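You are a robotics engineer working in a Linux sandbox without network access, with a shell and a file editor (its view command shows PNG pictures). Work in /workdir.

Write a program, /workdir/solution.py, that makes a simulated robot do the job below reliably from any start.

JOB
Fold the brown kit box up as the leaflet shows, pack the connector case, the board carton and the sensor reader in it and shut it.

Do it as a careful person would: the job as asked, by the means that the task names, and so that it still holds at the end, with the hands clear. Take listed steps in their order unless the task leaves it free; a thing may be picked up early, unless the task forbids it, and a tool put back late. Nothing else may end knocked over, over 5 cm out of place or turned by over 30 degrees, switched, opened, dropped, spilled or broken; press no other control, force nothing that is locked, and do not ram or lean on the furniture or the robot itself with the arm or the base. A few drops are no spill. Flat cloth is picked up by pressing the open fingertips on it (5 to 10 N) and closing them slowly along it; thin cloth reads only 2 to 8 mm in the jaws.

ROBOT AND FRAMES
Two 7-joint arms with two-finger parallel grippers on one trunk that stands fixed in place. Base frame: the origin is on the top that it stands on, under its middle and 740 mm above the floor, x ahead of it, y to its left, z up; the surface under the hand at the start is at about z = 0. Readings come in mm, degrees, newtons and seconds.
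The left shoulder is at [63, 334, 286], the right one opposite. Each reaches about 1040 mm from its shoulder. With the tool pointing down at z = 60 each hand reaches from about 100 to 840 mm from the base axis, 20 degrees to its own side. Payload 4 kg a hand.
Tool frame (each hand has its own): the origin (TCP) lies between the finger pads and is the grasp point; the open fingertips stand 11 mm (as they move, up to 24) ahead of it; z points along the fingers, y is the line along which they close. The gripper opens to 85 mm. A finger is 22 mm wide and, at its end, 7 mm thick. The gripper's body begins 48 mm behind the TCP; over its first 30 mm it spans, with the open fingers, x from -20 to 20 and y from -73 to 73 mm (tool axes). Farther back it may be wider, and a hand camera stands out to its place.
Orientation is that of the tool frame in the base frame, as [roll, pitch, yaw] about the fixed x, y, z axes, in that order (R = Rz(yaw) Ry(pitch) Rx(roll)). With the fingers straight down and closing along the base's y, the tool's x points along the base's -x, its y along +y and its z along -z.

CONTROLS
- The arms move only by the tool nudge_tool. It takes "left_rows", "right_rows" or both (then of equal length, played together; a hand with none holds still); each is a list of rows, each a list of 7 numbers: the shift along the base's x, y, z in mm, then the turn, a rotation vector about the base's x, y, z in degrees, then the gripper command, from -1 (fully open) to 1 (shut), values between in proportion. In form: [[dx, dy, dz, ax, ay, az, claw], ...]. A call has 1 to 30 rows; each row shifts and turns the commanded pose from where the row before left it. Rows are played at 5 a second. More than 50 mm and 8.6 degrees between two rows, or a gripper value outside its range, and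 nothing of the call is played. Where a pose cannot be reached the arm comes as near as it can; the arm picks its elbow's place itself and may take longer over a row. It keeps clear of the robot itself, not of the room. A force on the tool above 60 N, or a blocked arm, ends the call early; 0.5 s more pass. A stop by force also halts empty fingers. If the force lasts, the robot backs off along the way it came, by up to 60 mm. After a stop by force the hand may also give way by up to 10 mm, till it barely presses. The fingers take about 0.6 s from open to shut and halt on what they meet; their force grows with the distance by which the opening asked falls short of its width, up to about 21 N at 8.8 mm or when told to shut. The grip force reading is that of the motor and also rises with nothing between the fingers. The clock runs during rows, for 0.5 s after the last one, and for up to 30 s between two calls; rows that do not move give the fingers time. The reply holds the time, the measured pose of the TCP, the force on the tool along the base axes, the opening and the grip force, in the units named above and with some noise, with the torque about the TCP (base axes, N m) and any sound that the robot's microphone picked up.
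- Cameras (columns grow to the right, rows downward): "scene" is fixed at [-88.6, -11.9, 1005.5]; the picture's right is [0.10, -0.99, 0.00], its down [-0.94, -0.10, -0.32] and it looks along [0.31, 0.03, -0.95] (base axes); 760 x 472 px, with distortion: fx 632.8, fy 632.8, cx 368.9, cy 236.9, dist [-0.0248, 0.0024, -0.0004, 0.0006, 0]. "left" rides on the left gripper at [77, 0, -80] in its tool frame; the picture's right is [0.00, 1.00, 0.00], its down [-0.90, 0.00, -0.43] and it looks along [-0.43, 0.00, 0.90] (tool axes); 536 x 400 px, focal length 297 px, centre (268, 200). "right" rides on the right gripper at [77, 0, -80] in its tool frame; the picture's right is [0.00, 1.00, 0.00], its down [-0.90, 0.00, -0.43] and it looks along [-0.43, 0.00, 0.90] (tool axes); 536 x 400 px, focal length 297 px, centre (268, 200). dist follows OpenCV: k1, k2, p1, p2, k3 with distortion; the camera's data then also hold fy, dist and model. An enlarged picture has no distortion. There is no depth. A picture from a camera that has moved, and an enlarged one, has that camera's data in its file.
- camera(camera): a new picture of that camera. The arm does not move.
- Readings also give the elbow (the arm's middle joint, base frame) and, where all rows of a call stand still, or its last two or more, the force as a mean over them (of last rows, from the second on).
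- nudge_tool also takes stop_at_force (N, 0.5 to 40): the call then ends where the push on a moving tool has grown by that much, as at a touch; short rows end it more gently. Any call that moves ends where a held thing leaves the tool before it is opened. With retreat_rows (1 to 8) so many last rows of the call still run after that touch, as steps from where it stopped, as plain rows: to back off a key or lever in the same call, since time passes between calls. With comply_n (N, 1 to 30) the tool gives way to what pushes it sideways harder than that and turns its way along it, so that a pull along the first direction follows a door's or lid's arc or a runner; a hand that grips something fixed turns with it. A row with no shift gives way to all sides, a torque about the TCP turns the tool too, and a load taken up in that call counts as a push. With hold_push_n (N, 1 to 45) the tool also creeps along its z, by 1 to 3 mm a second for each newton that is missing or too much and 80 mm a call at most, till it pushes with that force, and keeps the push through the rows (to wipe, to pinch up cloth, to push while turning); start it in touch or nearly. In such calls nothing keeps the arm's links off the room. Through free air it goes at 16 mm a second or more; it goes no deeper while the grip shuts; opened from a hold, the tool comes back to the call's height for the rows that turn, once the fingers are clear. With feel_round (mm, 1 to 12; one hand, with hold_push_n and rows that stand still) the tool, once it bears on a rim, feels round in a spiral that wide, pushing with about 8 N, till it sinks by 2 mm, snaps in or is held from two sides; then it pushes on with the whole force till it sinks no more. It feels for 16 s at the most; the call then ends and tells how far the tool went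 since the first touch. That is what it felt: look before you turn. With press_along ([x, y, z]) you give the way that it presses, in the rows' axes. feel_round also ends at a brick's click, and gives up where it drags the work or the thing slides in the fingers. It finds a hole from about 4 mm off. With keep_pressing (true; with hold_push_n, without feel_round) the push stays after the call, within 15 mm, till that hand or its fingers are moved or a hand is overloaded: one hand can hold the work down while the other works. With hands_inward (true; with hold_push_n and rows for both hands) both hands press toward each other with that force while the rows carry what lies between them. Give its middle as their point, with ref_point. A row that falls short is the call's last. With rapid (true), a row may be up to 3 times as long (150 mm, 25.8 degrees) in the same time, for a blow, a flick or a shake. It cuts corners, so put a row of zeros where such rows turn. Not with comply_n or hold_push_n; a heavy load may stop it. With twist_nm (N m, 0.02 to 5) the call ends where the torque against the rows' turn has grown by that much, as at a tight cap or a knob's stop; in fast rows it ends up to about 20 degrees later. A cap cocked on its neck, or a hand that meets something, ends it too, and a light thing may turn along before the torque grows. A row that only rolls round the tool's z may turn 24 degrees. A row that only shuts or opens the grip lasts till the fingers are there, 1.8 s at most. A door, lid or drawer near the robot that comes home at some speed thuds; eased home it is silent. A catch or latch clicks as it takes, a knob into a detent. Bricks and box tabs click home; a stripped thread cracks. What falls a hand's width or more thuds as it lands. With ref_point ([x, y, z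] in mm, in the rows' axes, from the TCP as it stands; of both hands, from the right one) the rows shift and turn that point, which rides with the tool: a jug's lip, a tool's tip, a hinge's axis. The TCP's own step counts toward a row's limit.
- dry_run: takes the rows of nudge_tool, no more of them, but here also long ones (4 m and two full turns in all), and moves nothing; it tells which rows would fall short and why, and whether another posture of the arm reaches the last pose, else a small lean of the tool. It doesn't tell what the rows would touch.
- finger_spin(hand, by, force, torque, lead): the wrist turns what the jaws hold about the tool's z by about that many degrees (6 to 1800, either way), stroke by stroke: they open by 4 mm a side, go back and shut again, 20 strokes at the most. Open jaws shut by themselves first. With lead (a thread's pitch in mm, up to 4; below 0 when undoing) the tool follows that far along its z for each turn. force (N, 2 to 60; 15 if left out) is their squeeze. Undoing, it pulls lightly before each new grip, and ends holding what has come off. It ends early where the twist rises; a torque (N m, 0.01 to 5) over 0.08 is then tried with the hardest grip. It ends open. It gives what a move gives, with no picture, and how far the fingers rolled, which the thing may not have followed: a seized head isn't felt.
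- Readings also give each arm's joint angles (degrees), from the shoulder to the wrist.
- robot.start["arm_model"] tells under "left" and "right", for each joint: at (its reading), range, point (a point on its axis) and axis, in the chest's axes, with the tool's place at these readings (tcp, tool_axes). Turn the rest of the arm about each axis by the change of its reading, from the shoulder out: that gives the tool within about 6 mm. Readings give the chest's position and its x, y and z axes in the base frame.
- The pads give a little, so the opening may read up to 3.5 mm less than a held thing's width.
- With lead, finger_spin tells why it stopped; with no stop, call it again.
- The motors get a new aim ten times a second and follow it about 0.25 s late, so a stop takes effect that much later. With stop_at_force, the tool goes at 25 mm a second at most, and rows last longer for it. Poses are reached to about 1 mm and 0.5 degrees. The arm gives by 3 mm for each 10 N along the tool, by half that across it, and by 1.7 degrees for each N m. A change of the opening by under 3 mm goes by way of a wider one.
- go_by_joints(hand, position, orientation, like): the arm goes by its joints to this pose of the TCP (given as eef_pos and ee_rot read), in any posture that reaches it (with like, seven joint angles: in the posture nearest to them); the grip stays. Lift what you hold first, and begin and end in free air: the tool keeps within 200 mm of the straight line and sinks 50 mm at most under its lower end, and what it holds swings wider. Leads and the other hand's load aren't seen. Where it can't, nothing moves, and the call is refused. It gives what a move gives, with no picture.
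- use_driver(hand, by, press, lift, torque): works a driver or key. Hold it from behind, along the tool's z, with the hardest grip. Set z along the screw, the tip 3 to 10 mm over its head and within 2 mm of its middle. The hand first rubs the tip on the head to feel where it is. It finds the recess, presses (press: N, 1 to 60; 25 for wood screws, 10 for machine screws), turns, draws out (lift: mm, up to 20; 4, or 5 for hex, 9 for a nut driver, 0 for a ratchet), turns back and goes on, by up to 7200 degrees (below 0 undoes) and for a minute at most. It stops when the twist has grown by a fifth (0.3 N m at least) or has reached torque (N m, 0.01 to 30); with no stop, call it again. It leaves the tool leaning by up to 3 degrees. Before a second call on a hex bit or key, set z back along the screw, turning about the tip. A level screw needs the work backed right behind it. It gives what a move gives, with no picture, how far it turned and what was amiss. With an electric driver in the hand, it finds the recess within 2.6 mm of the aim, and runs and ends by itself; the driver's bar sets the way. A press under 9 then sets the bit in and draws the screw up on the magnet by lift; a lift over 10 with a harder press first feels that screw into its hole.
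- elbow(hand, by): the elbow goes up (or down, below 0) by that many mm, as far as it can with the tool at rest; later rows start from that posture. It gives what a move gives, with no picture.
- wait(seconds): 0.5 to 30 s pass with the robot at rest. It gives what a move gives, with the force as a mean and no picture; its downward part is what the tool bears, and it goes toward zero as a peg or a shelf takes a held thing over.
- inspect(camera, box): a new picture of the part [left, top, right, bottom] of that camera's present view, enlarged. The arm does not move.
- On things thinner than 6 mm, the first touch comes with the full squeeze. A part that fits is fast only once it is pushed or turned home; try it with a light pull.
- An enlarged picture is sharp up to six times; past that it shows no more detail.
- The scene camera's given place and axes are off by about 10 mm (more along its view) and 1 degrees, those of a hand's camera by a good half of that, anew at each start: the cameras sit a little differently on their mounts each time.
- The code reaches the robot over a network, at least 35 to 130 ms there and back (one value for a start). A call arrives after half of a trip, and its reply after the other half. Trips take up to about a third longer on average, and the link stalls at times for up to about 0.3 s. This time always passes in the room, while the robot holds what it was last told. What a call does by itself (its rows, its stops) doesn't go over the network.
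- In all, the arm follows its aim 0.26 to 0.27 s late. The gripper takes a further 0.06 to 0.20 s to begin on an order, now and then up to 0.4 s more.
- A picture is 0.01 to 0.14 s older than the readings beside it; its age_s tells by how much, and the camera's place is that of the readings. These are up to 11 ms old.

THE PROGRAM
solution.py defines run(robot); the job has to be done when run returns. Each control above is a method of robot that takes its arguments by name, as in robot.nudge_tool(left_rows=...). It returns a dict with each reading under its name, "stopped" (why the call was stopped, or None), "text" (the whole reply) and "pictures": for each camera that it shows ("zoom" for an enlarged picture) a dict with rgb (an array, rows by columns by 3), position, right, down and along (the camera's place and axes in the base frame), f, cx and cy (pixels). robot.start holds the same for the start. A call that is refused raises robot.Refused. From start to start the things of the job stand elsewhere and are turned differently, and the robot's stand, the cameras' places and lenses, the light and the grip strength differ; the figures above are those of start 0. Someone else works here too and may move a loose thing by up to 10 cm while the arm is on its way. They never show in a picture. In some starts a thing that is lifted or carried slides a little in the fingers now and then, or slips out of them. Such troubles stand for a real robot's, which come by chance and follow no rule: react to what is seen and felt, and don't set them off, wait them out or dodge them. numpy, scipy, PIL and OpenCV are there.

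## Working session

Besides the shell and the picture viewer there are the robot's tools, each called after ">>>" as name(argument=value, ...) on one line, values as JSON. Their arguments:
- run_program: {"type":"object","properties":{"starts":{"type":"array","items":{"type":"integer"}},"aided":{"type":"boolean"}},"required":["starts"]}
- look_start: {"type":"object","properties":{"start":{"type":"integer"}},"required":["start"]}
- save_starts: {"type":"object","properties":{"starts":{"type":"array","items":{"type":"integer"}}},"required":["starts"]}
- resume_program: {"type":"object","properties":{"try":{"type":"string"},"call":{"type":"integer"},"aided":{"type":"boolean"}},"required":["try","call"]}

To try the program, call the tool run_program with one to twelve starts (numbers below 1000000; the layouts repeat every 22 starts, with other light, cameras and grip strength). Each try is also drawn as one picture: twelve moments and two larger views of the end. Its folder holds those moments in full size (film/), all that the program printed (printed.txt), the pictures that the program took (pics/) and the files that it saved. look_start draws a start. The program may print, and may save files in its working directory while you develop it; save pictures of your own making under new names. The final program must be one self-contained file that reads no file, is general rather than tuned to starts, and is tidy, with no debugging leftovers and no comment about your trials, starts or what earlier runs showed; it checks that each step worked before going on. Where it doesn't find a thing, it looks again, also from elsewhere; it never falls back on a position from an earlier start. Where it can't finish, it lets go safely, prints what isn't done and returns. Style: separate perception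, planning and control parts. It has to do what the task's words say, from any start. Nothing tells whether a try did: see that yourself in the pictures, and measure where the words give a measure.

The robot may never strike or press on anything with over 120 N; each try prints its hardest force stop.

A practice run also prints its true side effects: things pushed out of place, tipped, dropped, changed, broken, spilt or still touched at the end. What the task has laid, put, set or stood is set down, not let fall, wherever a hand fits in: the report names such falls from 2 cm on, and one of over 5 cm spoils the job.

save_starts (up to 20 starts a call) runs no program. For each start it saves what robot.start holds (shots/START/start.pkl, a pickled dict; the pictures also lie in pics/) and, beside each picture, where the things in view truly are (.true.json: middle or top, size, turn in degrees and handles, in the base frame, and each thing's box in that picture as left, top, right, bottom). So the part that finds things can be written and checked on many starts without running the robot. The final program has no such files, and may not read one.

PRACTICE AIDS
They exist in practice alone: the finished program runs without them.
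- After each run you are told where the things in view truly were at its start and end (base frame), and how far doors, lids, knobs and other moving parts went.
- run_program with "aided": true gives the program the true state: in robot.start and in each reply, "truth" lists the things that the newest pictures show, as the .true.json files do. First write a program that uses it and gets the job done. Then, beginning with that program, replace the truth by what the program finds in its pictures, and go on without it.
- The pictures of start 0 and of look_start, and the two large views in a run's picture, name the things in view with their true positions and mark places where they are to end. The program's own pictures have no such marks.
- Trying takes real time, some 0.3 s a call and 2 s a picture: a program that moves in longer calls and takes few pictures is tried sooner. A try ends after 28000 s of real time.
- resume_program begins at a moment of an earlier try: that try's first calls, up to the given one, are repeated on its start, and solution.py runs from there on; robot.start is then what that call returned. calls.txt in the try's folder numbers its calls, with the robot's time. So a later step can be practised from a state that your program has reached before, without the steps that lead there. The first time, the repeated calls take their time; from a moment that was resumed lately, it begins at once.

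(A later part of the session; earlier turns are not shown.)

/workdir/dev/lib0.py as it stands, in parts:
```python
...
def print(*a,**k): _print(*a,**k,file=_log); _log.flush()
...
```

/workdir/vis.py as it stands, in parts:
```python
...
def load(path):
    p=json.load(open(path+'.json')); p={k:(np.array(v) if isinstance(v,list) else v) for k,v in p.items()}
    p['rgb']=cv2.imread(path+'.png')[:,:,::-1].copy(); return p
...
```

View /workdir/v/a.png

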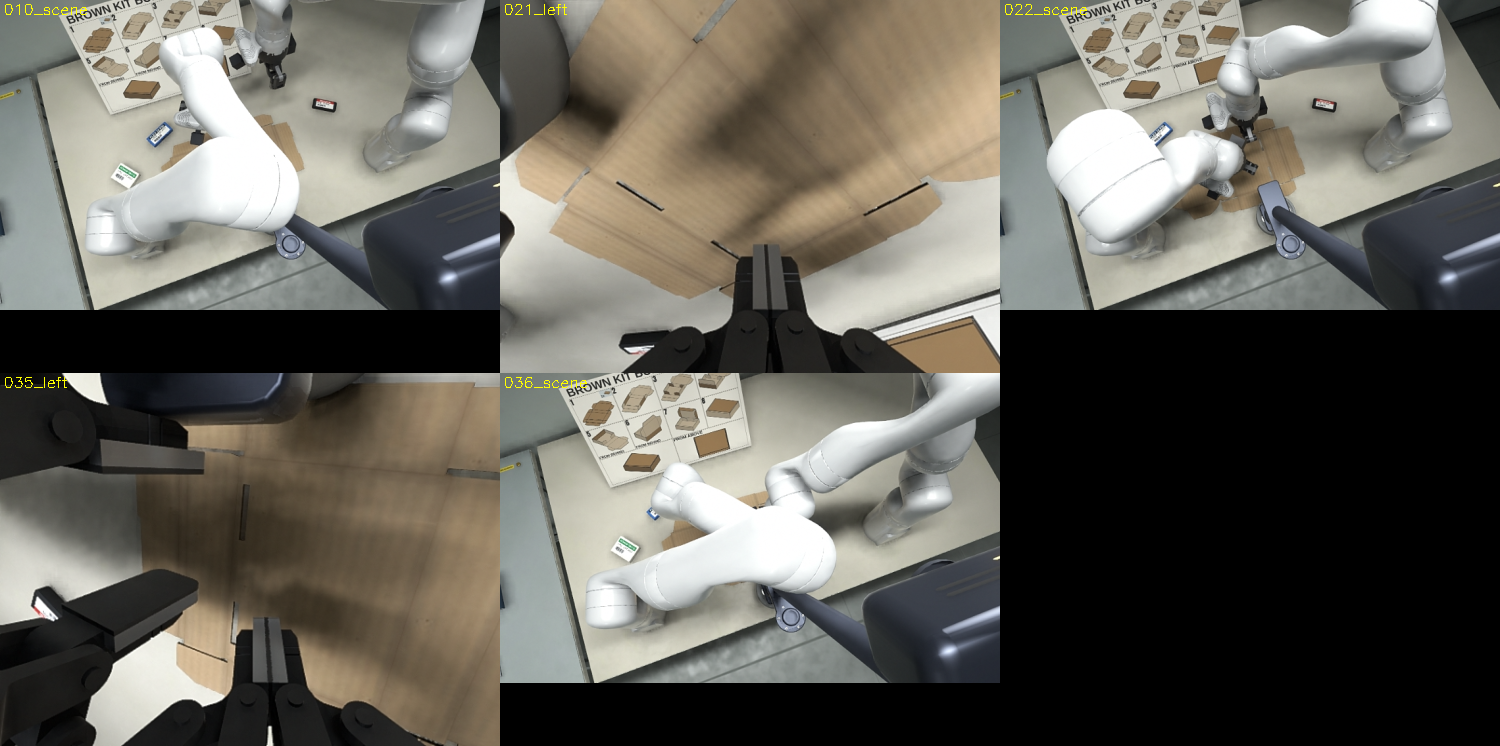

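```bash
cd /workdir && ls -la . dev runs && cat dev/lib0.py
```

```text
.:
total 64
drwxr-xr-x  8 agent agent 4096 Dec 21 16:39 .
drwxr-xr-x 22 root  root  4096 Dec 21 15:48 ..
drwxr-xr-x  2 agent agent 4096 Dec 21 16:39 dev
-rw-r--r--  1 agent agent 1095 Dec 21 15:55 geo0.py
-rwxr-xr-x  1 agent agent  127 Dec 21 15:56 mk.sh
-rw-r--r--  1 agent agent  678 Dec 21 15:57 mont.py
drwxr-xr-x  2 agent agent 4096 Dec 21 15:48 pics
drwxr-xr-x 17 agent agent 4096 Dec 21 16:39 runs
drwxr-xr-x 24 agent agent 4096 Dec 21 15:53 shots
-rw-r--r--  1 agent agent 8617 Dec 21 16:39 solution.py
drwxr-xr-x  3 agent agent 4096 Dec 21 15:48 start0
drwxr-xr-x  2 agent agent 4096 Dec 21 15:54 v
-rw-r--r--  1 agent agent  885 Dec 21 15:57 vis.py

dev:
total 44
drwxr-xr-x 2 agent agent 4096 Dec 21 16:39 .
drwxr-xr-x 8 agent agent 4096 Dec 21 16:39 ..
-rw-r--r-- 1 agent agent  753 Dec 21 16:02 e1.py
-rw-r--r-- 1 agent agent 1747 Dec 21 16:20 e2.py
-rw-r--r-- 1 agent agent 1965 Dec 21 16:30 e3.py
-rw-r--r-- 1 agent agent  524 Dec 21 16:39 e4.py
-rw-r--r-- 1 agent agent 1343 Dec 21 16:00 kin.py
-rw-r--r-- 1 agent agent 6104 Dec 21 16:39 lib0.py
-rw-r--r-- 1 agent agent 1989 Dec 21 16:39 steps.py
-rw-r--r-- 1 agent agent  526 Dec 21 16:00 t1.py

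runs:
total 68
drwxr-xr-x 17 agent agent 4096 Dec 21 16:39 .
drwxr-xr-x  8 agent agent 4096 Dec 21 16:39 ..
drwxr-xr-x  4 agent agent 4096 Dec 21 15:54 003_start8
drwxr-xr-x  4 agent agent 4096 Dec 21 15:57 004_start8
drwxr-xr-x  4 agent agent 4096 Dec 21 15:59 005_start8
drwxr-xr-x  4 agent agent 4096 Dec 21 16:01 006_start8
drwxr-xr-x  4 agent agent 4096 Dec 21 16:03 007_start8
drwxr-xr-x  4 agent agent 4096 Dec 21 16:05 008_start8
drwxr-xr-x  4 agent agent 4096 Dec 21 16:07 009_start8
drwxr-xr-x  4 agent agent 4096 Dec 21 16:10 010_start8
drwxr-xr-x  4 agent agent 4096 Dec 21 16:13 011_start8
drwxr-xr-x  4 agent agent 4096 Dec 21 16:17 012_start8
drwxr-xr-x  4 agent agent 4096 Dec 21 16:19 013_start8
drwxr-xr-x  4 agent agent 4096 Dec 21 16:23 014_start8
drwxr-xr-x  4 agent agent 4096 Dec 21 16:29 015_start8
drwxr-xr-x  4 agent agent 4096 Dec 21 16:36 016_start8
drwxr-xr-x  4 agent agent 4096 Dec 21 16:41 017_start7
import numpy as np, cv2, json, os, sys, time, pickle
from scipy.spatial.transform import Rotation as Rot
np.set_printoptions(precision=1, suppress=True, linewidth=200)
def unit(v):
    v=np.asarray(v,float); return v/np.linalg.norm(v)
def rot(axis,deg):
    return Rot.from_rotvec(unit(axis)*np.radians(deg)).as_matrix()
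def frame(z,y):
    z=unit(z); y=np.asarray(y,float); y=unit(y-z*(y@z)); return np.column_stack([np.cross(y,z),y,z])
def frame_x(z,x):
    z=unit(z); x=np.asarray(x,float); x=unit(x-z*(x@z)); return np.column_stack([x,np.cross(z,x),z])
DOWN=frame([0,0,-1],[0,1,0])
class Rig:
    def __init__(s,robot):
        s.r=robot; s.last=robot.start; s.cmd={}; s.grip={}; s.n=0
        for h in ('left','right'):
            s.sync(h); s.grip[h]=float(np.clip(1-2*robot.start[h+'_width']/85,-1,1))
            if s.grip[h]>0.93: s.grip[h]=1.0
        s.truth={}; s.note(robot.start)
    def note(s,r):
        for t in r.get('truth',[]) or []: s.truth[t['name'].replace('brown kit box ','')]=dict(t,n=s.n)
    def pose(s,h):
        return np.array(s.last[h+'_eef_pos'],float), Rot.from_euler('xyz',s.last[h+'_ee_rot'],degrees=True).as_matrix()
    def force(s,h): return np.array(s.last[h+'_ft_force'],float)
    def sync(s,h): s.cmd[h]=s.pose(h)
    def call(s,name,**k):
        r=getattr(s.r,name)(**k); s.n+=1
        if 'left_eef_pos' in r: s.last=r
        s.note(r)
        known=('time','left_','right_','chest','stops so far','right joints','left joints','hardest')
        extra=[l for l in r['text'].split('\n') if not l.startswith(known)]
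        if extra and name not in('inspect','camera'): print('  #%d'%s.n,[e.replace('the force on the tool changed by as much as was asked','touch')[:150].split('; the commanded')[0] for e in extra])
        return r
    def rows(s,h,way,step,turn):
        p,R=s.cmd[h]; g=s.grip[h]; segs=[]
        for w in way:
            q=p if w[0] is None else np.asarray(w[0],float); Q=R if w[1] is None else w[1]; g2=g if len(w)<3 or w[2] is None else w[2]
            rv=Rot.from_matrix(Q@R.T).as_rotvec(degrees=True)
            n=max(1,int(np.ceil(max(np.linalg.norm(q-p)/step,np.linalg.norm(rv)/turn)-1e-6)))
            segs.append((q-p,rv,g,g2,n)); p,R,g=q,Q,g2
        return segs
    def go(s,left=None,right=None,step=40,turn=8,hold=0,**k):
        ways={h:(w if isinstance(w,list) else [w]) for h,w in(('left',left),('right',right)) if w is not None}
        segs={h:s.rows(h,w,step,turn) for h,w in ways.items()}
        m=max(len(v) for v in segs.values())
        rows={h:[] for h in segs}
        for i in range(m):
            n=max(v[i][4] for v in segs.values() if i<len(v))
            for h,v in segs.items():
                if i<len(v):
                    d,rv,g,g2,_=v[i]
                    rows[h]+=[[*map(float,d/n),*map(float,rv/n),float(g+(g2-g)*(j+1)/n)] for j in range(n)]
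                else: rows[h]+=[[0.]*6+[rows[h][-1][6]]]*n
        for h in rows: rows[h]+=[[0.]*6+[rows[h][-1][6]]]*hold
        N=len(next(iter(rows.values())))
        for a in range(0,N,30):
            r=s.call('nudge_tool',**{h+'_rows':v[a:a+30] for h,v in rows.items()},**k)
            for h,v in rows.items():
                p,R=s.cmd[h]
                for row in v[a:a+30]:
                    p=p+row[:3]; R=Rot.from_rotvec(row[3:6],degrees=True).as_matrix()@R
                s.cmd[h]=(p,R); s.grip[h]=v[a:a+30][-1][6]
            if r['stopped'] or 'commanded pose is now' in r['text']:
                for h in rows: s.sync(h)
                return r
        return r
    def joints(s,h,p,R,like=None):
        k={} if like is None else {'like':[float(a) for a in like]}
        r=s.call('go_by_joints',hand=h,position=[float(a) for a in p],orientation=[float(a) for a in Rot.from_matrix(R).as_euler('xyz',degrees=True)],**k)
        s.cmd[h]=(np.asarray(p,float),R); return r
    def pic(s,cam,box=None):
        r=s.call('camera',camera=cam) if box is None else s.call('inspect',camera=cam,box=[int(b) for b in box])
        return next(iter(r['pictures'].values()))
    def show(s,h,tag=''):
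        p,R=s.pose(h); I=lambda a:[int(round(x)) for x in a]
        print(tag,'#%d t=%.0f'%(s.n,s.last['time']),h[0],'err',p-s.cmd[h][0],round(float(np.degrees(Rot.from_matrix(R@s.cmd[h][1].T).magnitude())),1),'F',s.force(h),'w',s.last[h+'_width'],'q',*I(s.last[h+'_joint angles']))
        return
        print(tag,'#%d t=%.1f'%(s.n,s.last['time']),h,p,'err',p-s.cmd[h][0],'rot',round(float(np.degrees(Rot.from_matrix(R@s.cmd[h][1].T).magnitude())),1),'F',s.force(h),'w',s.last[h+'_width'],'q',s.last[h+'_joint angles'],'el',s.last[h+'_elbow'])
    def box(s):
        b=s.truth['brown kit box']; a=np.radians(b['yaw'])
        u=np.array([np.cos(a),np.sin(a),0]); return np.array([*b['centre'][:2],0.]), np.column_stack([u,np.cross([0,0,1],u),[0,0,1]])
    def angles(s):
        return ' '.join('%s=%d%s'%(''.join(w[0] for w in n.split()),round(t['now']),'' if t['n']==s.n else '?') for n,t in sorted(s.truth.items()) if 'now' in t and abs(t['now'])>2)+' | %s %s %s'%(s.truth['brown kit box']['centre'],s.truth['brown kit box']['yaw'],s.truth['brown kit box']['tilt'])
_log=open('log.txt','w') if 'runs' in os.getcwd() else sys.stdout
_print=print
def print(*a,**k): _print(*a,**k,file=_log); _log.flush()
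def tipz(w): return float(np.interp(w,[0,10,20,30,42,55,65,75,85],[24,24,23.7,23,21.7,19.6,17.3,14.5,11]))
def claw(w): return 1-2*w/85

Z=np.array([0,0,1.]); T0=time.time()
def cs(a): return np.array([np.cos(np.radians(a)),np.sin(np.radians(a))])
def tool(cam,tilt=0,toward=0):
    """camera side toward azimuth cam; wrist leaning by tilt toward azimuth toward"""
    return rot([*cs(toward+90),0],tilt)@frame_x(-Z,[*cs(cam),0])
class BoxFrame:
    def __init__(s,c,B): s.c=c; s.B=B
    def at(s,p,R,w=0,off=None,grip=None):
        R=s.B@R; o=np.array([0,0,tipz(w)]) if off is None else np.array([off[0],off[1],tipz(w)+off[2]])
        return (s.c+s.B@np.asarray(p,float)-R@o,R,claw(w) if grip is None else grip)
    def pad(s,p,R,w,out):
        sg=np.sign(R[:,1]@np.asarray(out,float)); return s.at(p,R,w,[0,sg*w/2,0])
```

```bash
cd /workdir && cat dev/kin.py dev/steps.py dev/e3.py dev/e4.py vis.py mont.py mk.sh
```

```text
def rodrigues(a,t):
    x,y,z=a; c,s=np.cos(t),np.sin(t); C=1-c
    return np.array([[c+x*x*C,x*y*C-z*s,x*z*C+y*s],[x*y*C+z*s,c+y*y*C,y*z*C-x*s],[x*z*C-y*s,y*z*C+x*s,c+z*z*C]])
class Kin:
    def __init__(s,m,chest=(0,0,285.8)):
        s.q0=np.array(m['at']); s.P=np.array(m['point'])+chest; s.A=np.array([unit(a) for a in m['axis']])
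        s.tcp=np.array(m['tcp'])+chest; s.R=np.array(m['tool_axes']).T; s.lim=np.array(m['range'])
    def fk(s,q):
        R=np.eye(3); t=np.zeros(3); P=np.zeros((7,3)); A=np.zeros((7,3))
        for i in range(7):
            P[i]=R@s.P[i]+t; A[i]=R@s.A[i]
            Q=rodrigues(A[i],np.radians(q[i]-s.q0[i])); t=Q@(t-P[i])+P[i]; R=Q@R
        return R@s.tcp+t,R@s.R,P,A
    def ik(s,p,R,q,pull=None,it=60,clip=True):
        q=np.array(q,float)
        for k in range(it):
            p1,R1,P,A=s.fk(q)
            e=np.r_[p-p1,300*Rot.from_matrix(R@R1.T).as_rotvec()]
            J=np.vstack([np.cross(A,p1-P).T,300*A.T])
            Ji=J.T@np.linalg.inv(J@J.T+25*np.eye(6)); d=Ji@e
            if pull is not None and k<it-8: d=d+0.5*(np.eye(7)-Ji@J)@np.radians(pull(q))
            d*=min(1,0.4/max(1e-9,np.abs(d).max())); q=q+np.degrees(d)
            if clip: q=np.clip(q,s.lim[:,0],s.lim[:,1])
            if pull is None and np.abs(e).max()<0.02: break
        return q,float(np.linalg.norm(e))
def bf(g): return BoxFrame(*g.box())
def rise(g,h,z=90):
    p,R=g.cmd[h]; return ([p[0],p[1],max(z,p[2])],R)
def drag(g,h,c1,yaw1,at=(25,0),cam=180):
    b=bf(g); yaw0=g.truth['brown kit box']['yaw']; R=tool(cam-yaw0)
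    g.go(**{h:[b.at([*at,90],R,70),b.at([*at,12],R,70)]},hold=1)
    g.go(**{h:b.at([*at,0],R,70)},step=3,hold=2); g.show(h,'drag')
    b1=BoxFrame(np.array([*c1,0.]),rot(Z,yaw1))
    g.go(**{h:b1.at([*at,0],R,70)},step=10,turn=4,hold=2); g.show(h,'dragged')
    g.go(**{h:rise(g,h,120)},step=25); print(g.angles())
def hold(g,h,p,R,other=None):
    b=bf(g); o='left' if h=='right' else 'right'
    g.go(**{h:[rise(g,h),b.at([*p,70],R),b.at([*p,12],R)]},hold=1)
    g.go(**{h:b.at([*p,-2],R)},step=3,hold=2); g.show(h,'hold')
def side(g,s):
    az=0 if s>0 else 180; w=50
    hold(g,"left",(-42*s,15),tool(130,20,130) if s>0 else tool(230,20,50))
    b=bf(g); R=tool(90,5,az); P=lambda r,z,R=R,w=w: b.pad([s*r,-12,z],R,w,[s,0,0])
    g.go(right=[rise(g,'right'),P(123,70),P(123,10)],hold=1)
    g.go(right=[P(122,1),P(106,1)],step=3,hold=1); g.show('right','edge')
    g.go(right=[P(76.5+(29.5+a*.05)*cs(a)[0],1+(33.5+a*.05)*cs(a)[1]) for a in range(5,61,5)],step=5); g.show('right','60'); print(g.angles())
    R=tool(90)
    g.go(right=[P(88,27,R,45),P(76,26,R,40),P(64,27,R,35),P(54,24,R,35),P(50,21,R,35)],step=5,hold=8); g.show('right','over'); g.show('left'); print(g.angles())
    g.go(right=[P(60,30,R,40),P(80,32,R,45),P(88,70,R,45)],step=8); print(g.angles())
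def ear(g,s,t):
    b=bf(g); R=tool(90 if t<0 else 180)
    a0=g.truth[('right' if s>0 else 'left')+' side']['now']; z=18
    u0=76.5+(z+8)/np.tan(np.radians(a0))*0.5
    def P(a,r=27,z=z,d=11):
        c,sn=cs(a); return b.at([s*(u0-r*sn+d*c),t*(53.3+r*c+d*sn),z],R)
    g.go(right=[rise(g,'right'),P(0,z=70,d=28),P(0,d=28)])
    g.go(right=[P(a) for a in range(0,151,15)],step=8,hold=5); g.show('right','ear'); print(g.angles())
    g.go(right=[P(130,z=25),P(120,z=60)],step=12); print(g.angles())
def run(robot):
    g=Rig(robot)
    c,B=np.array([168.2,41.2,0]),rot([0,0,1],-86); u,v,z=B.T
    W=lambda a,b,h: c+a*u+b*v+h*z
    RL=rot(-u-v,25)@frame(-z,-u); R0=frame(-z,-u); RR=rot(v,5)@R0
    w=55; off=np.array([0,-w/2,tipz(w)])
    T=lambda a,h,R=RR: W(a,5,h)-R@off
    L=lambda a,b,h: W(a,b,h)-RL[:,2]*24
    A=lambda: g.truth['right side']['now']
    tip=lambda: B.T@(g.pose('right')[0]+g.pose('right')[1]@off-c)
    g.go(left=([400,350,330],None,1),right=([300,-60,330],None,claw(w)))
    g.go(left=(L(-30,40,40),RL),right=(T(122,40),RR),hold=1)
    g.go(left=(L(-30,40,12),RL),right=(T(122,10),RR),hold=1)
    g.go(left=(L(-30,40,-2),RL),right=(T(122,1),RR),step=2,hold=2); g.show('left'); print(tip(),g.force('right'))
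    g.go(right=(T(106,1),RR),step=2,hold=2); print(tip(),B.T@g.force('right'))
    g.go(right=[(T(76.5+(29.5+a*.05)*np.cos(np.radians(a)),1+(33.5+a*.05)*np.sin(np.radians(a))),RR) for a in range(5,61,5)],step=4,hold=2); print(A(),tip(),B.T@g.force('right'))
    g.go(right=(T(115,35),RR),step=5,hold=2); print('rest',A())
    g.go(right=(T(125,60),RR),left=(L(-30,40,15),RL),hold=2)
    RR=R0
    g.go(left=(L(-60,40,15),RL),right=(W(130,-20,70),RR,1),hold=1)
    g.go(left=(L(-60,40,-2),RL),step=3,hold=3); g.show('left')
    T=lambda a,h: W(a,-20,h+24)
    g.go(right=(T(130,5),RR),hold=2)
    def P(a):
        t=np.radians(a); r=30
        return T(76.5+r*np.cos(t)+7*np.sin(t),1.5+r*np.sin(t)-2*np.cos(t)-3)
    for top,dw in [(90,0),(90,20),(110,0),(110,0),(110,20),(125,0),(140,0),(140,20),(155,0),(170,0)]:
        g.go(right=[(P(a),RR) for a in range(20 if top==90 else 45,top+1,5)],step=10,hold=6); a1=A(); F=B.T@g.force('right')
        if dw: g.call('wait',seconds=dw)
        F2=B.T@g.force('right'); a2=A()
        g.go(right=[(P(a),RR) for a in range(top,19 if top==90 else 39,-10)],step=10,hold=3)
        print(top,dw,a1,a2,F,F2,'rest',A())
    g.call('wait',seconds=30); print(A())
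    g.pic('right'); g.pic('left')
def run(robot):
    g=Rig(robot)
    g.go(left=([400,330,330],None,1),right=([300,0,200],None))
    drag(g,'right',(228,-35),0)
    g.go(right=([260,-150,150],tool(135)),left=([330,200,200],tool(180)))
    g.go(right=([330,-100,150],tool(90)),left=([260,80,150],tool(150)))
    g.pic('scene')
    side(g,1); g.pic('left'); g.pic('scene')
    g.go(left=rise(g,'left',110),right=([290,-150,150],tool(90)))
    g.go(left=([280,100,120],tool(230)))
    side(g,-1); g.pic('left'); g.pic('scene')
    print('real',time.time()-T0)
import cv2,numpy as np,json
def load(path):
    p=json.load(open(path+'.json')); p={k:(np.array(v) if isinstance(v,list) else v) for k,v in p.items()}
    p['rgb']=cv2.imread(path+'.png')[:,:,::-1].copy(); return p
def proj(p,X):
    d=np.asarray(X,float)-p['position']; z=d@p['along']; x=d@p['right']/z; y=d@p['down']/z
    if 'dist' in p:
        k1,k2,p1,p2,k3=p['dist']; r=x*x+y*y; f=1+k1*r+k2*r*r+k3*r**3
        x,y=x*f+2*p1*x*y+p2*(r+2*x*x), y*f+p1*(r+2*y*y)+2*p2*x*y
    return np.stack([p['f']*x+p['cx'],p.get('fy',p['f'])*y+p['cy']],-1)
def ray(p,uv):
    K=np.array([[p['f'],0,p['cx']],[0,p.get('fy',p['f']),p['cy']],[0,0,1]])
    xy=cv2.undistortPoints(np.array([[uv]],float),K,p.get('dist',np.zeros(5)))[0,0]
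    d=p['along']+xy[0]*p['right']+xy[1]*p['down']; return d/np.linalg.norm(d)
def hit(p,uv,z=0):
    d=ray(p,uv); return p['position']+d*(z-p['position'][2])/d[2]
import sys,cv2,numpy as np,glob
# usage: mont.py cols width files...
cols=int(sys.argv[1]); W=int(sys.argv[2]); fs=[f for a in sys.argv[3:] for f in sorted(glob.glob(a))]
ims=[]
for f in fs:
    im=cv2.imread(f); im=cv2.resize(im,(W,int(im.shape[0]*W/im.shape[1])),interpolation=cv2.INTER_AREA if W<im.shape[1] else cv2.INTER_CUBIC)
    cv2.putText(im,f.split('/')[-1][:-4],(3,14),0,0.5,(0,255,255),1); ims.append(im)
H=max(i.shape[0] for i in ims)
ims=[np.vstack([i,np.zeros((H-i.shape[0],W,3),np.uint8)]) for i in ims]
while len(ims)%cols: ims.append(np.zeros_like(ims[0]))
cv2.imwrite('/workdir/v/a.png',np.vstack([np.hstack(ims[k:k+cols]) for k in range(0,len(ims),cols)]))
#!/bin/bash
cd /workdir/dev; cat "$@" > ../solution.py; python3 -c "import ast;ast.parse(open('/workdir/solution.py').read())"
```

View /workdir/start0/pics/000_scene.png

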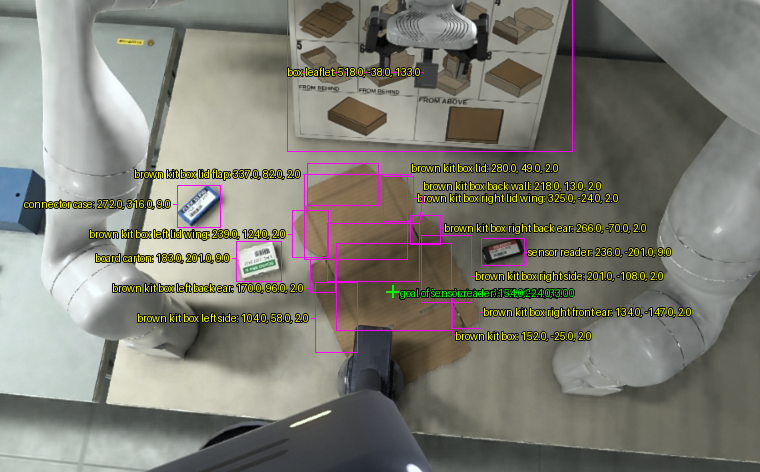

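```bash
cd /workdir && ls runs/003_start8/pics runs/004_start8/pics v; cat shots/0/pics/000_scene.true.json | python3 -c "
import json,sys
d=json.load(sys.stdin)
for t in (d if isinstance(d,list) else d.get('things',d)): print(t)"
```

```text
runs/003_start8/pics:
000_left.json
000_left.png
000_right.json
000_right.png
000_scene.json
000_scene.png
002_zoom.json
002_zoom.png
003_zoom.json
003_zoom.png
004_zoom.json
004_zoom.png
005_zoom.json
005_zoom.png
006_zoom.json
006_zoom.png

runs/004_start8/pics:
000_left.json
000_left.png
000_right.json
000_right.png
000_scene.json
000_scene.png
004_right.json
004_right.png
005_zoom.json
005_zoom.png
006_zoom.json
006_zoom.png
009_right.json
009_right.png
010_zoom.json
010_zoom.png
012_right.json
012_right.png
015_left.json
015_left.png
016_scene.json
016_scene.png

v:
a.png
m0.png
m12.png
m18.png
m6.png
{'name': 'brown kit box', 'centre': [152.0, -25.0, 2.0], 'size': [153.0, 113.0, 3.0], 'yaw': -60.0, 'tilt': 0, 'foot_top_z': [0.0, 3.0], 'box': [336, 243, 451, 330]}
{'name': 'connector case', 'centre': [272.0, 316.0, 9.0], 'size': [32.0, 70.0, 17.0], 'yaw': -127.0, 'tilt': 0, 'foot_top_z': [0.0, 17.0], 'box': [177, 185, 220, 227]}
{'name': 'brown kit box inside', 'top': [154.0, -24.0, 3.0], 'size': [126.0, 76.0], 'yaw': -60.0}
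{'name': 'board carton', 'centre': [183.0, 201.0, 9.0], 'size': [48.0, 62.0, 17.0], 'yaw': 22.0, 'tilt': 0, 'foot_top_z': [0.0, 17.0], 'box': [236, 241, 281, 281]}
{'name': 'sensor reader', 'centre': [236.0, -201.0, 9.0], 'size': [28.0, 66.0, 17.0], 'yaw': -159.0, 'tilt': 0, 'foot_top_z': [0.0, 17.0], 'box': [481, 238, 524, 265]}
{'name': 'box leaflet', 'centre': [518.0, -38.0, 133.0], 'size': [420.0, 193.0, 265.0], 'yaw': -89.0, 'tilt': 0, 'foot_top_z': [0.0, 265.0], 'box': [287, -11, 572, 151]}
{'name': 'brown kit box right lid wing', 'centre': [325.0, -24.0, 2.0], 'handles': [[337.0, -28.0, 2.0]], 'moves': 'turns', 'axis': [-0.86, -0.5, 0.0], 'pivot': [316.0, -13.0, 2.0], 'now': 0.0, 'shut_open': [90.0, 0.0], 'box': [383, 176, 413, 221]}
{'name': 'brown kit box right back ear', 'centre': [266.0, -70.0, 2.0], 'handles': [[278.0, -58.0, 2.0]], 'moves': 'turns', 'axis': [0.5, -0.86, 0.0], 'pivot': [247.0, -82.0, 2.0], 'now': 0.0, 'shut_open': [90.0, 0.0], 'box': [410, 215, 440, 244]}
{'name': 'brown kit box lid flap', 'centre': [337.0, 82.0, 2.0], 'handles': [[344.0, 86.0, 2.0]], 'moves': 'turns', 'axis': [0.5, -0.86, 0.0], 'pivot': [324.0, 75.0, 2.0], 'now': 0.0, 'shut_open': [90.0, 0.0], 'box': [307, 163, 378, 205]}
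{'name': 'brown kit box lid', 'centre': [280.0, 49.0, 2.0], 'moves': 'turns', 'axis': [0.5, -0.86, 0.0], 'pivot': [235.0, 23.0, 2.0], 'now': -0.0, 'shut_open': [90.0, 0.0], 'box': [304, 174, 407, 259]}
{'name': 'brown kit box back wall', 'centre': [218.0, 13.0, 2.0], 'moves': 'turns', 'axis': [0.5, -0.86, 0.0], 'pivot': [201.0, 3.0, 2.0], 'now': -0.0, 'shut_open': [90.0, 0.0], 'box': [327, 223, 419, 281]}
{'name': 'brown kit box right side', 'centre': [201.0, -108.0, 2.0], 'moves': 'turns', 'axis': [-0.86, -0.5, 0.0], 'pivot': [191.0, -91.0, 2.0], 'now': 0.0, 'shut_open': [90.0, 0.0], 'box': [421, 235, 471, 302]}
{'name': 'brown kit box left lid wing', 'centre': [239.0, 124.0, 2.0], 'handles': [[242.0, 136.0, 2.0]], 'moves': 'turns', 'axis': [0.86, 0.5, 0.0], 'pivot': [244.0, 111.0, 2.0], 'now': 0.0, 'shut_open': [90.0, 0.0], 'box': [292, 210, 328, 257]}
{'name': 'brown kit box left back ear', 'centre': [170.0, 96.0, 2.0], 'handles': [[188.0, 97.0, 2.0]], 'moves': 'turns', 'axis': [0.5, -0.86, 0.0], 'pivot': [150.0, 85.0, 2.0], 'now': 0.0, 'shut_open': [90.0, 0.0], 'box': [310, 259, 335, 292]}
{'name': 'brown kit box right front ear', 'centre': [134.0, -147.0, 2.0], 'handles': [[116.0, -153.0, 2.0]], 'moves': 'turns', 'axis': [-0.5, 0.86, 0.0], 'pivot': [155.0, -136.0, 2.0], 'now': -0.0, 'shut_open': [90.0, 0.0], 'box': [452, 291, 479, 328]}
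{'name': 'brown kit box left side', 'centre': [104.0, 58.0, 2.0], 'moves': 'turns', 'axis': [0.86, 0.5, 0.0], 'pivot': [114.0, 41.0, 2.0], 'now': 0.0, 'shut_open': [90.0, 0.0], 'box': [315, 282, 357, 352]}
```

```bash
cd /workdir && python3 mont.py 2 700 runs/004_start8/pics/005_zoom.png runs/004_start8/pics/006_zoom.png runs/004_start8/pics/009_right.png runs/004_start8/pics/012_right.png
```

```text
(no output)
```

View /workdir/v/a.png

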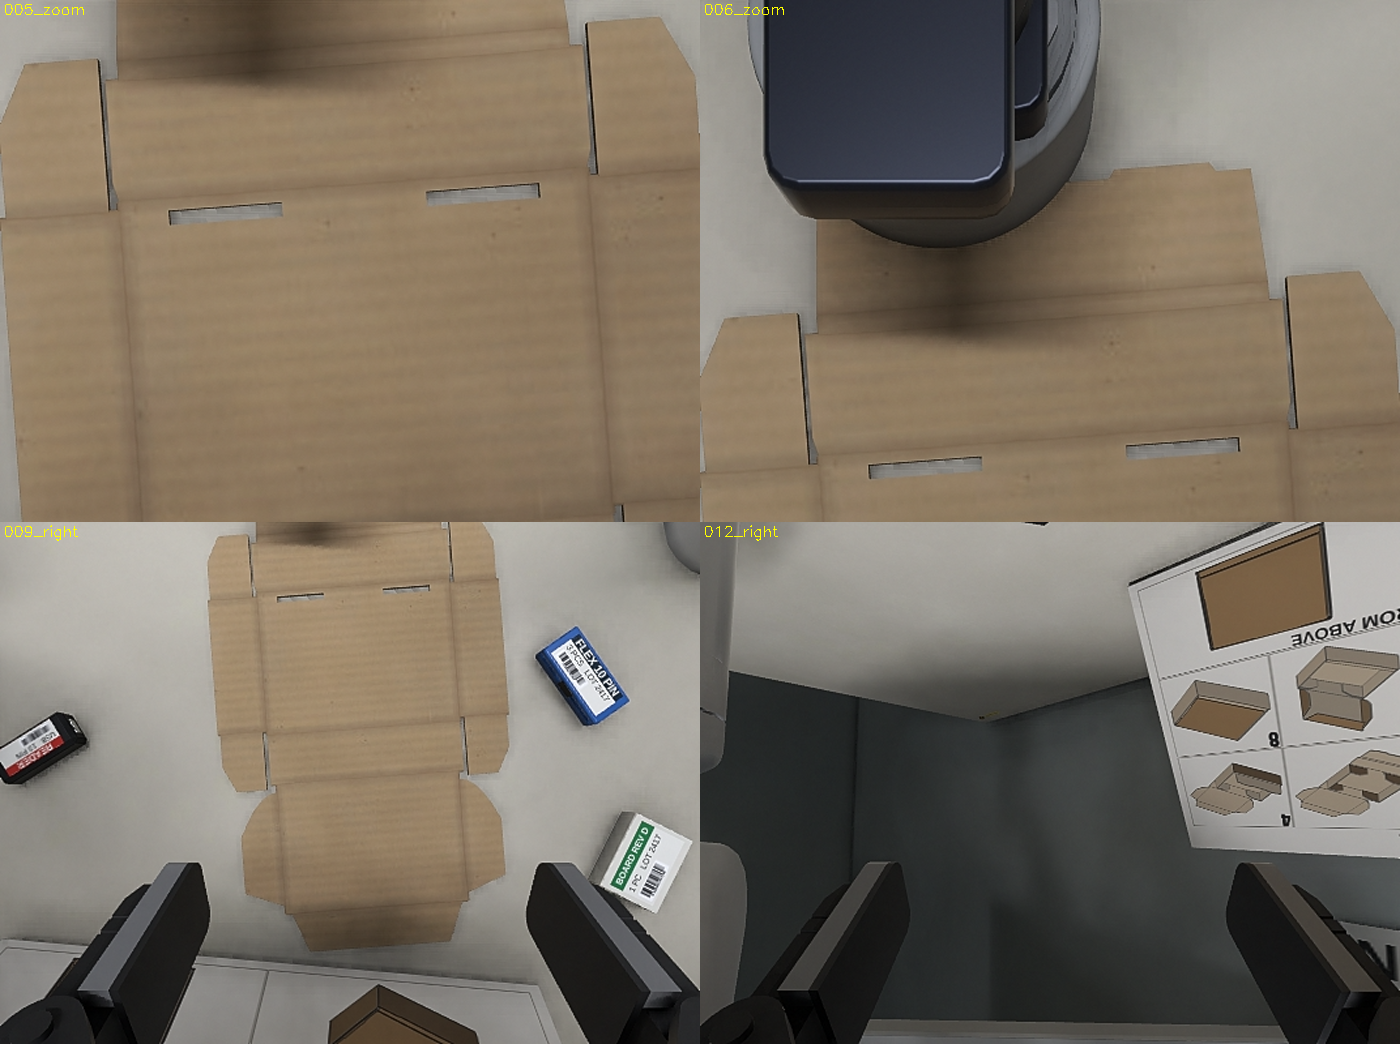

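```bash
cd /workdir && python3 mont.py 3 560 runs/003_start8/pics/00[2-6]_zoom.png runs/004_start8/pics/015_left.png
```

```text
(no output)
```

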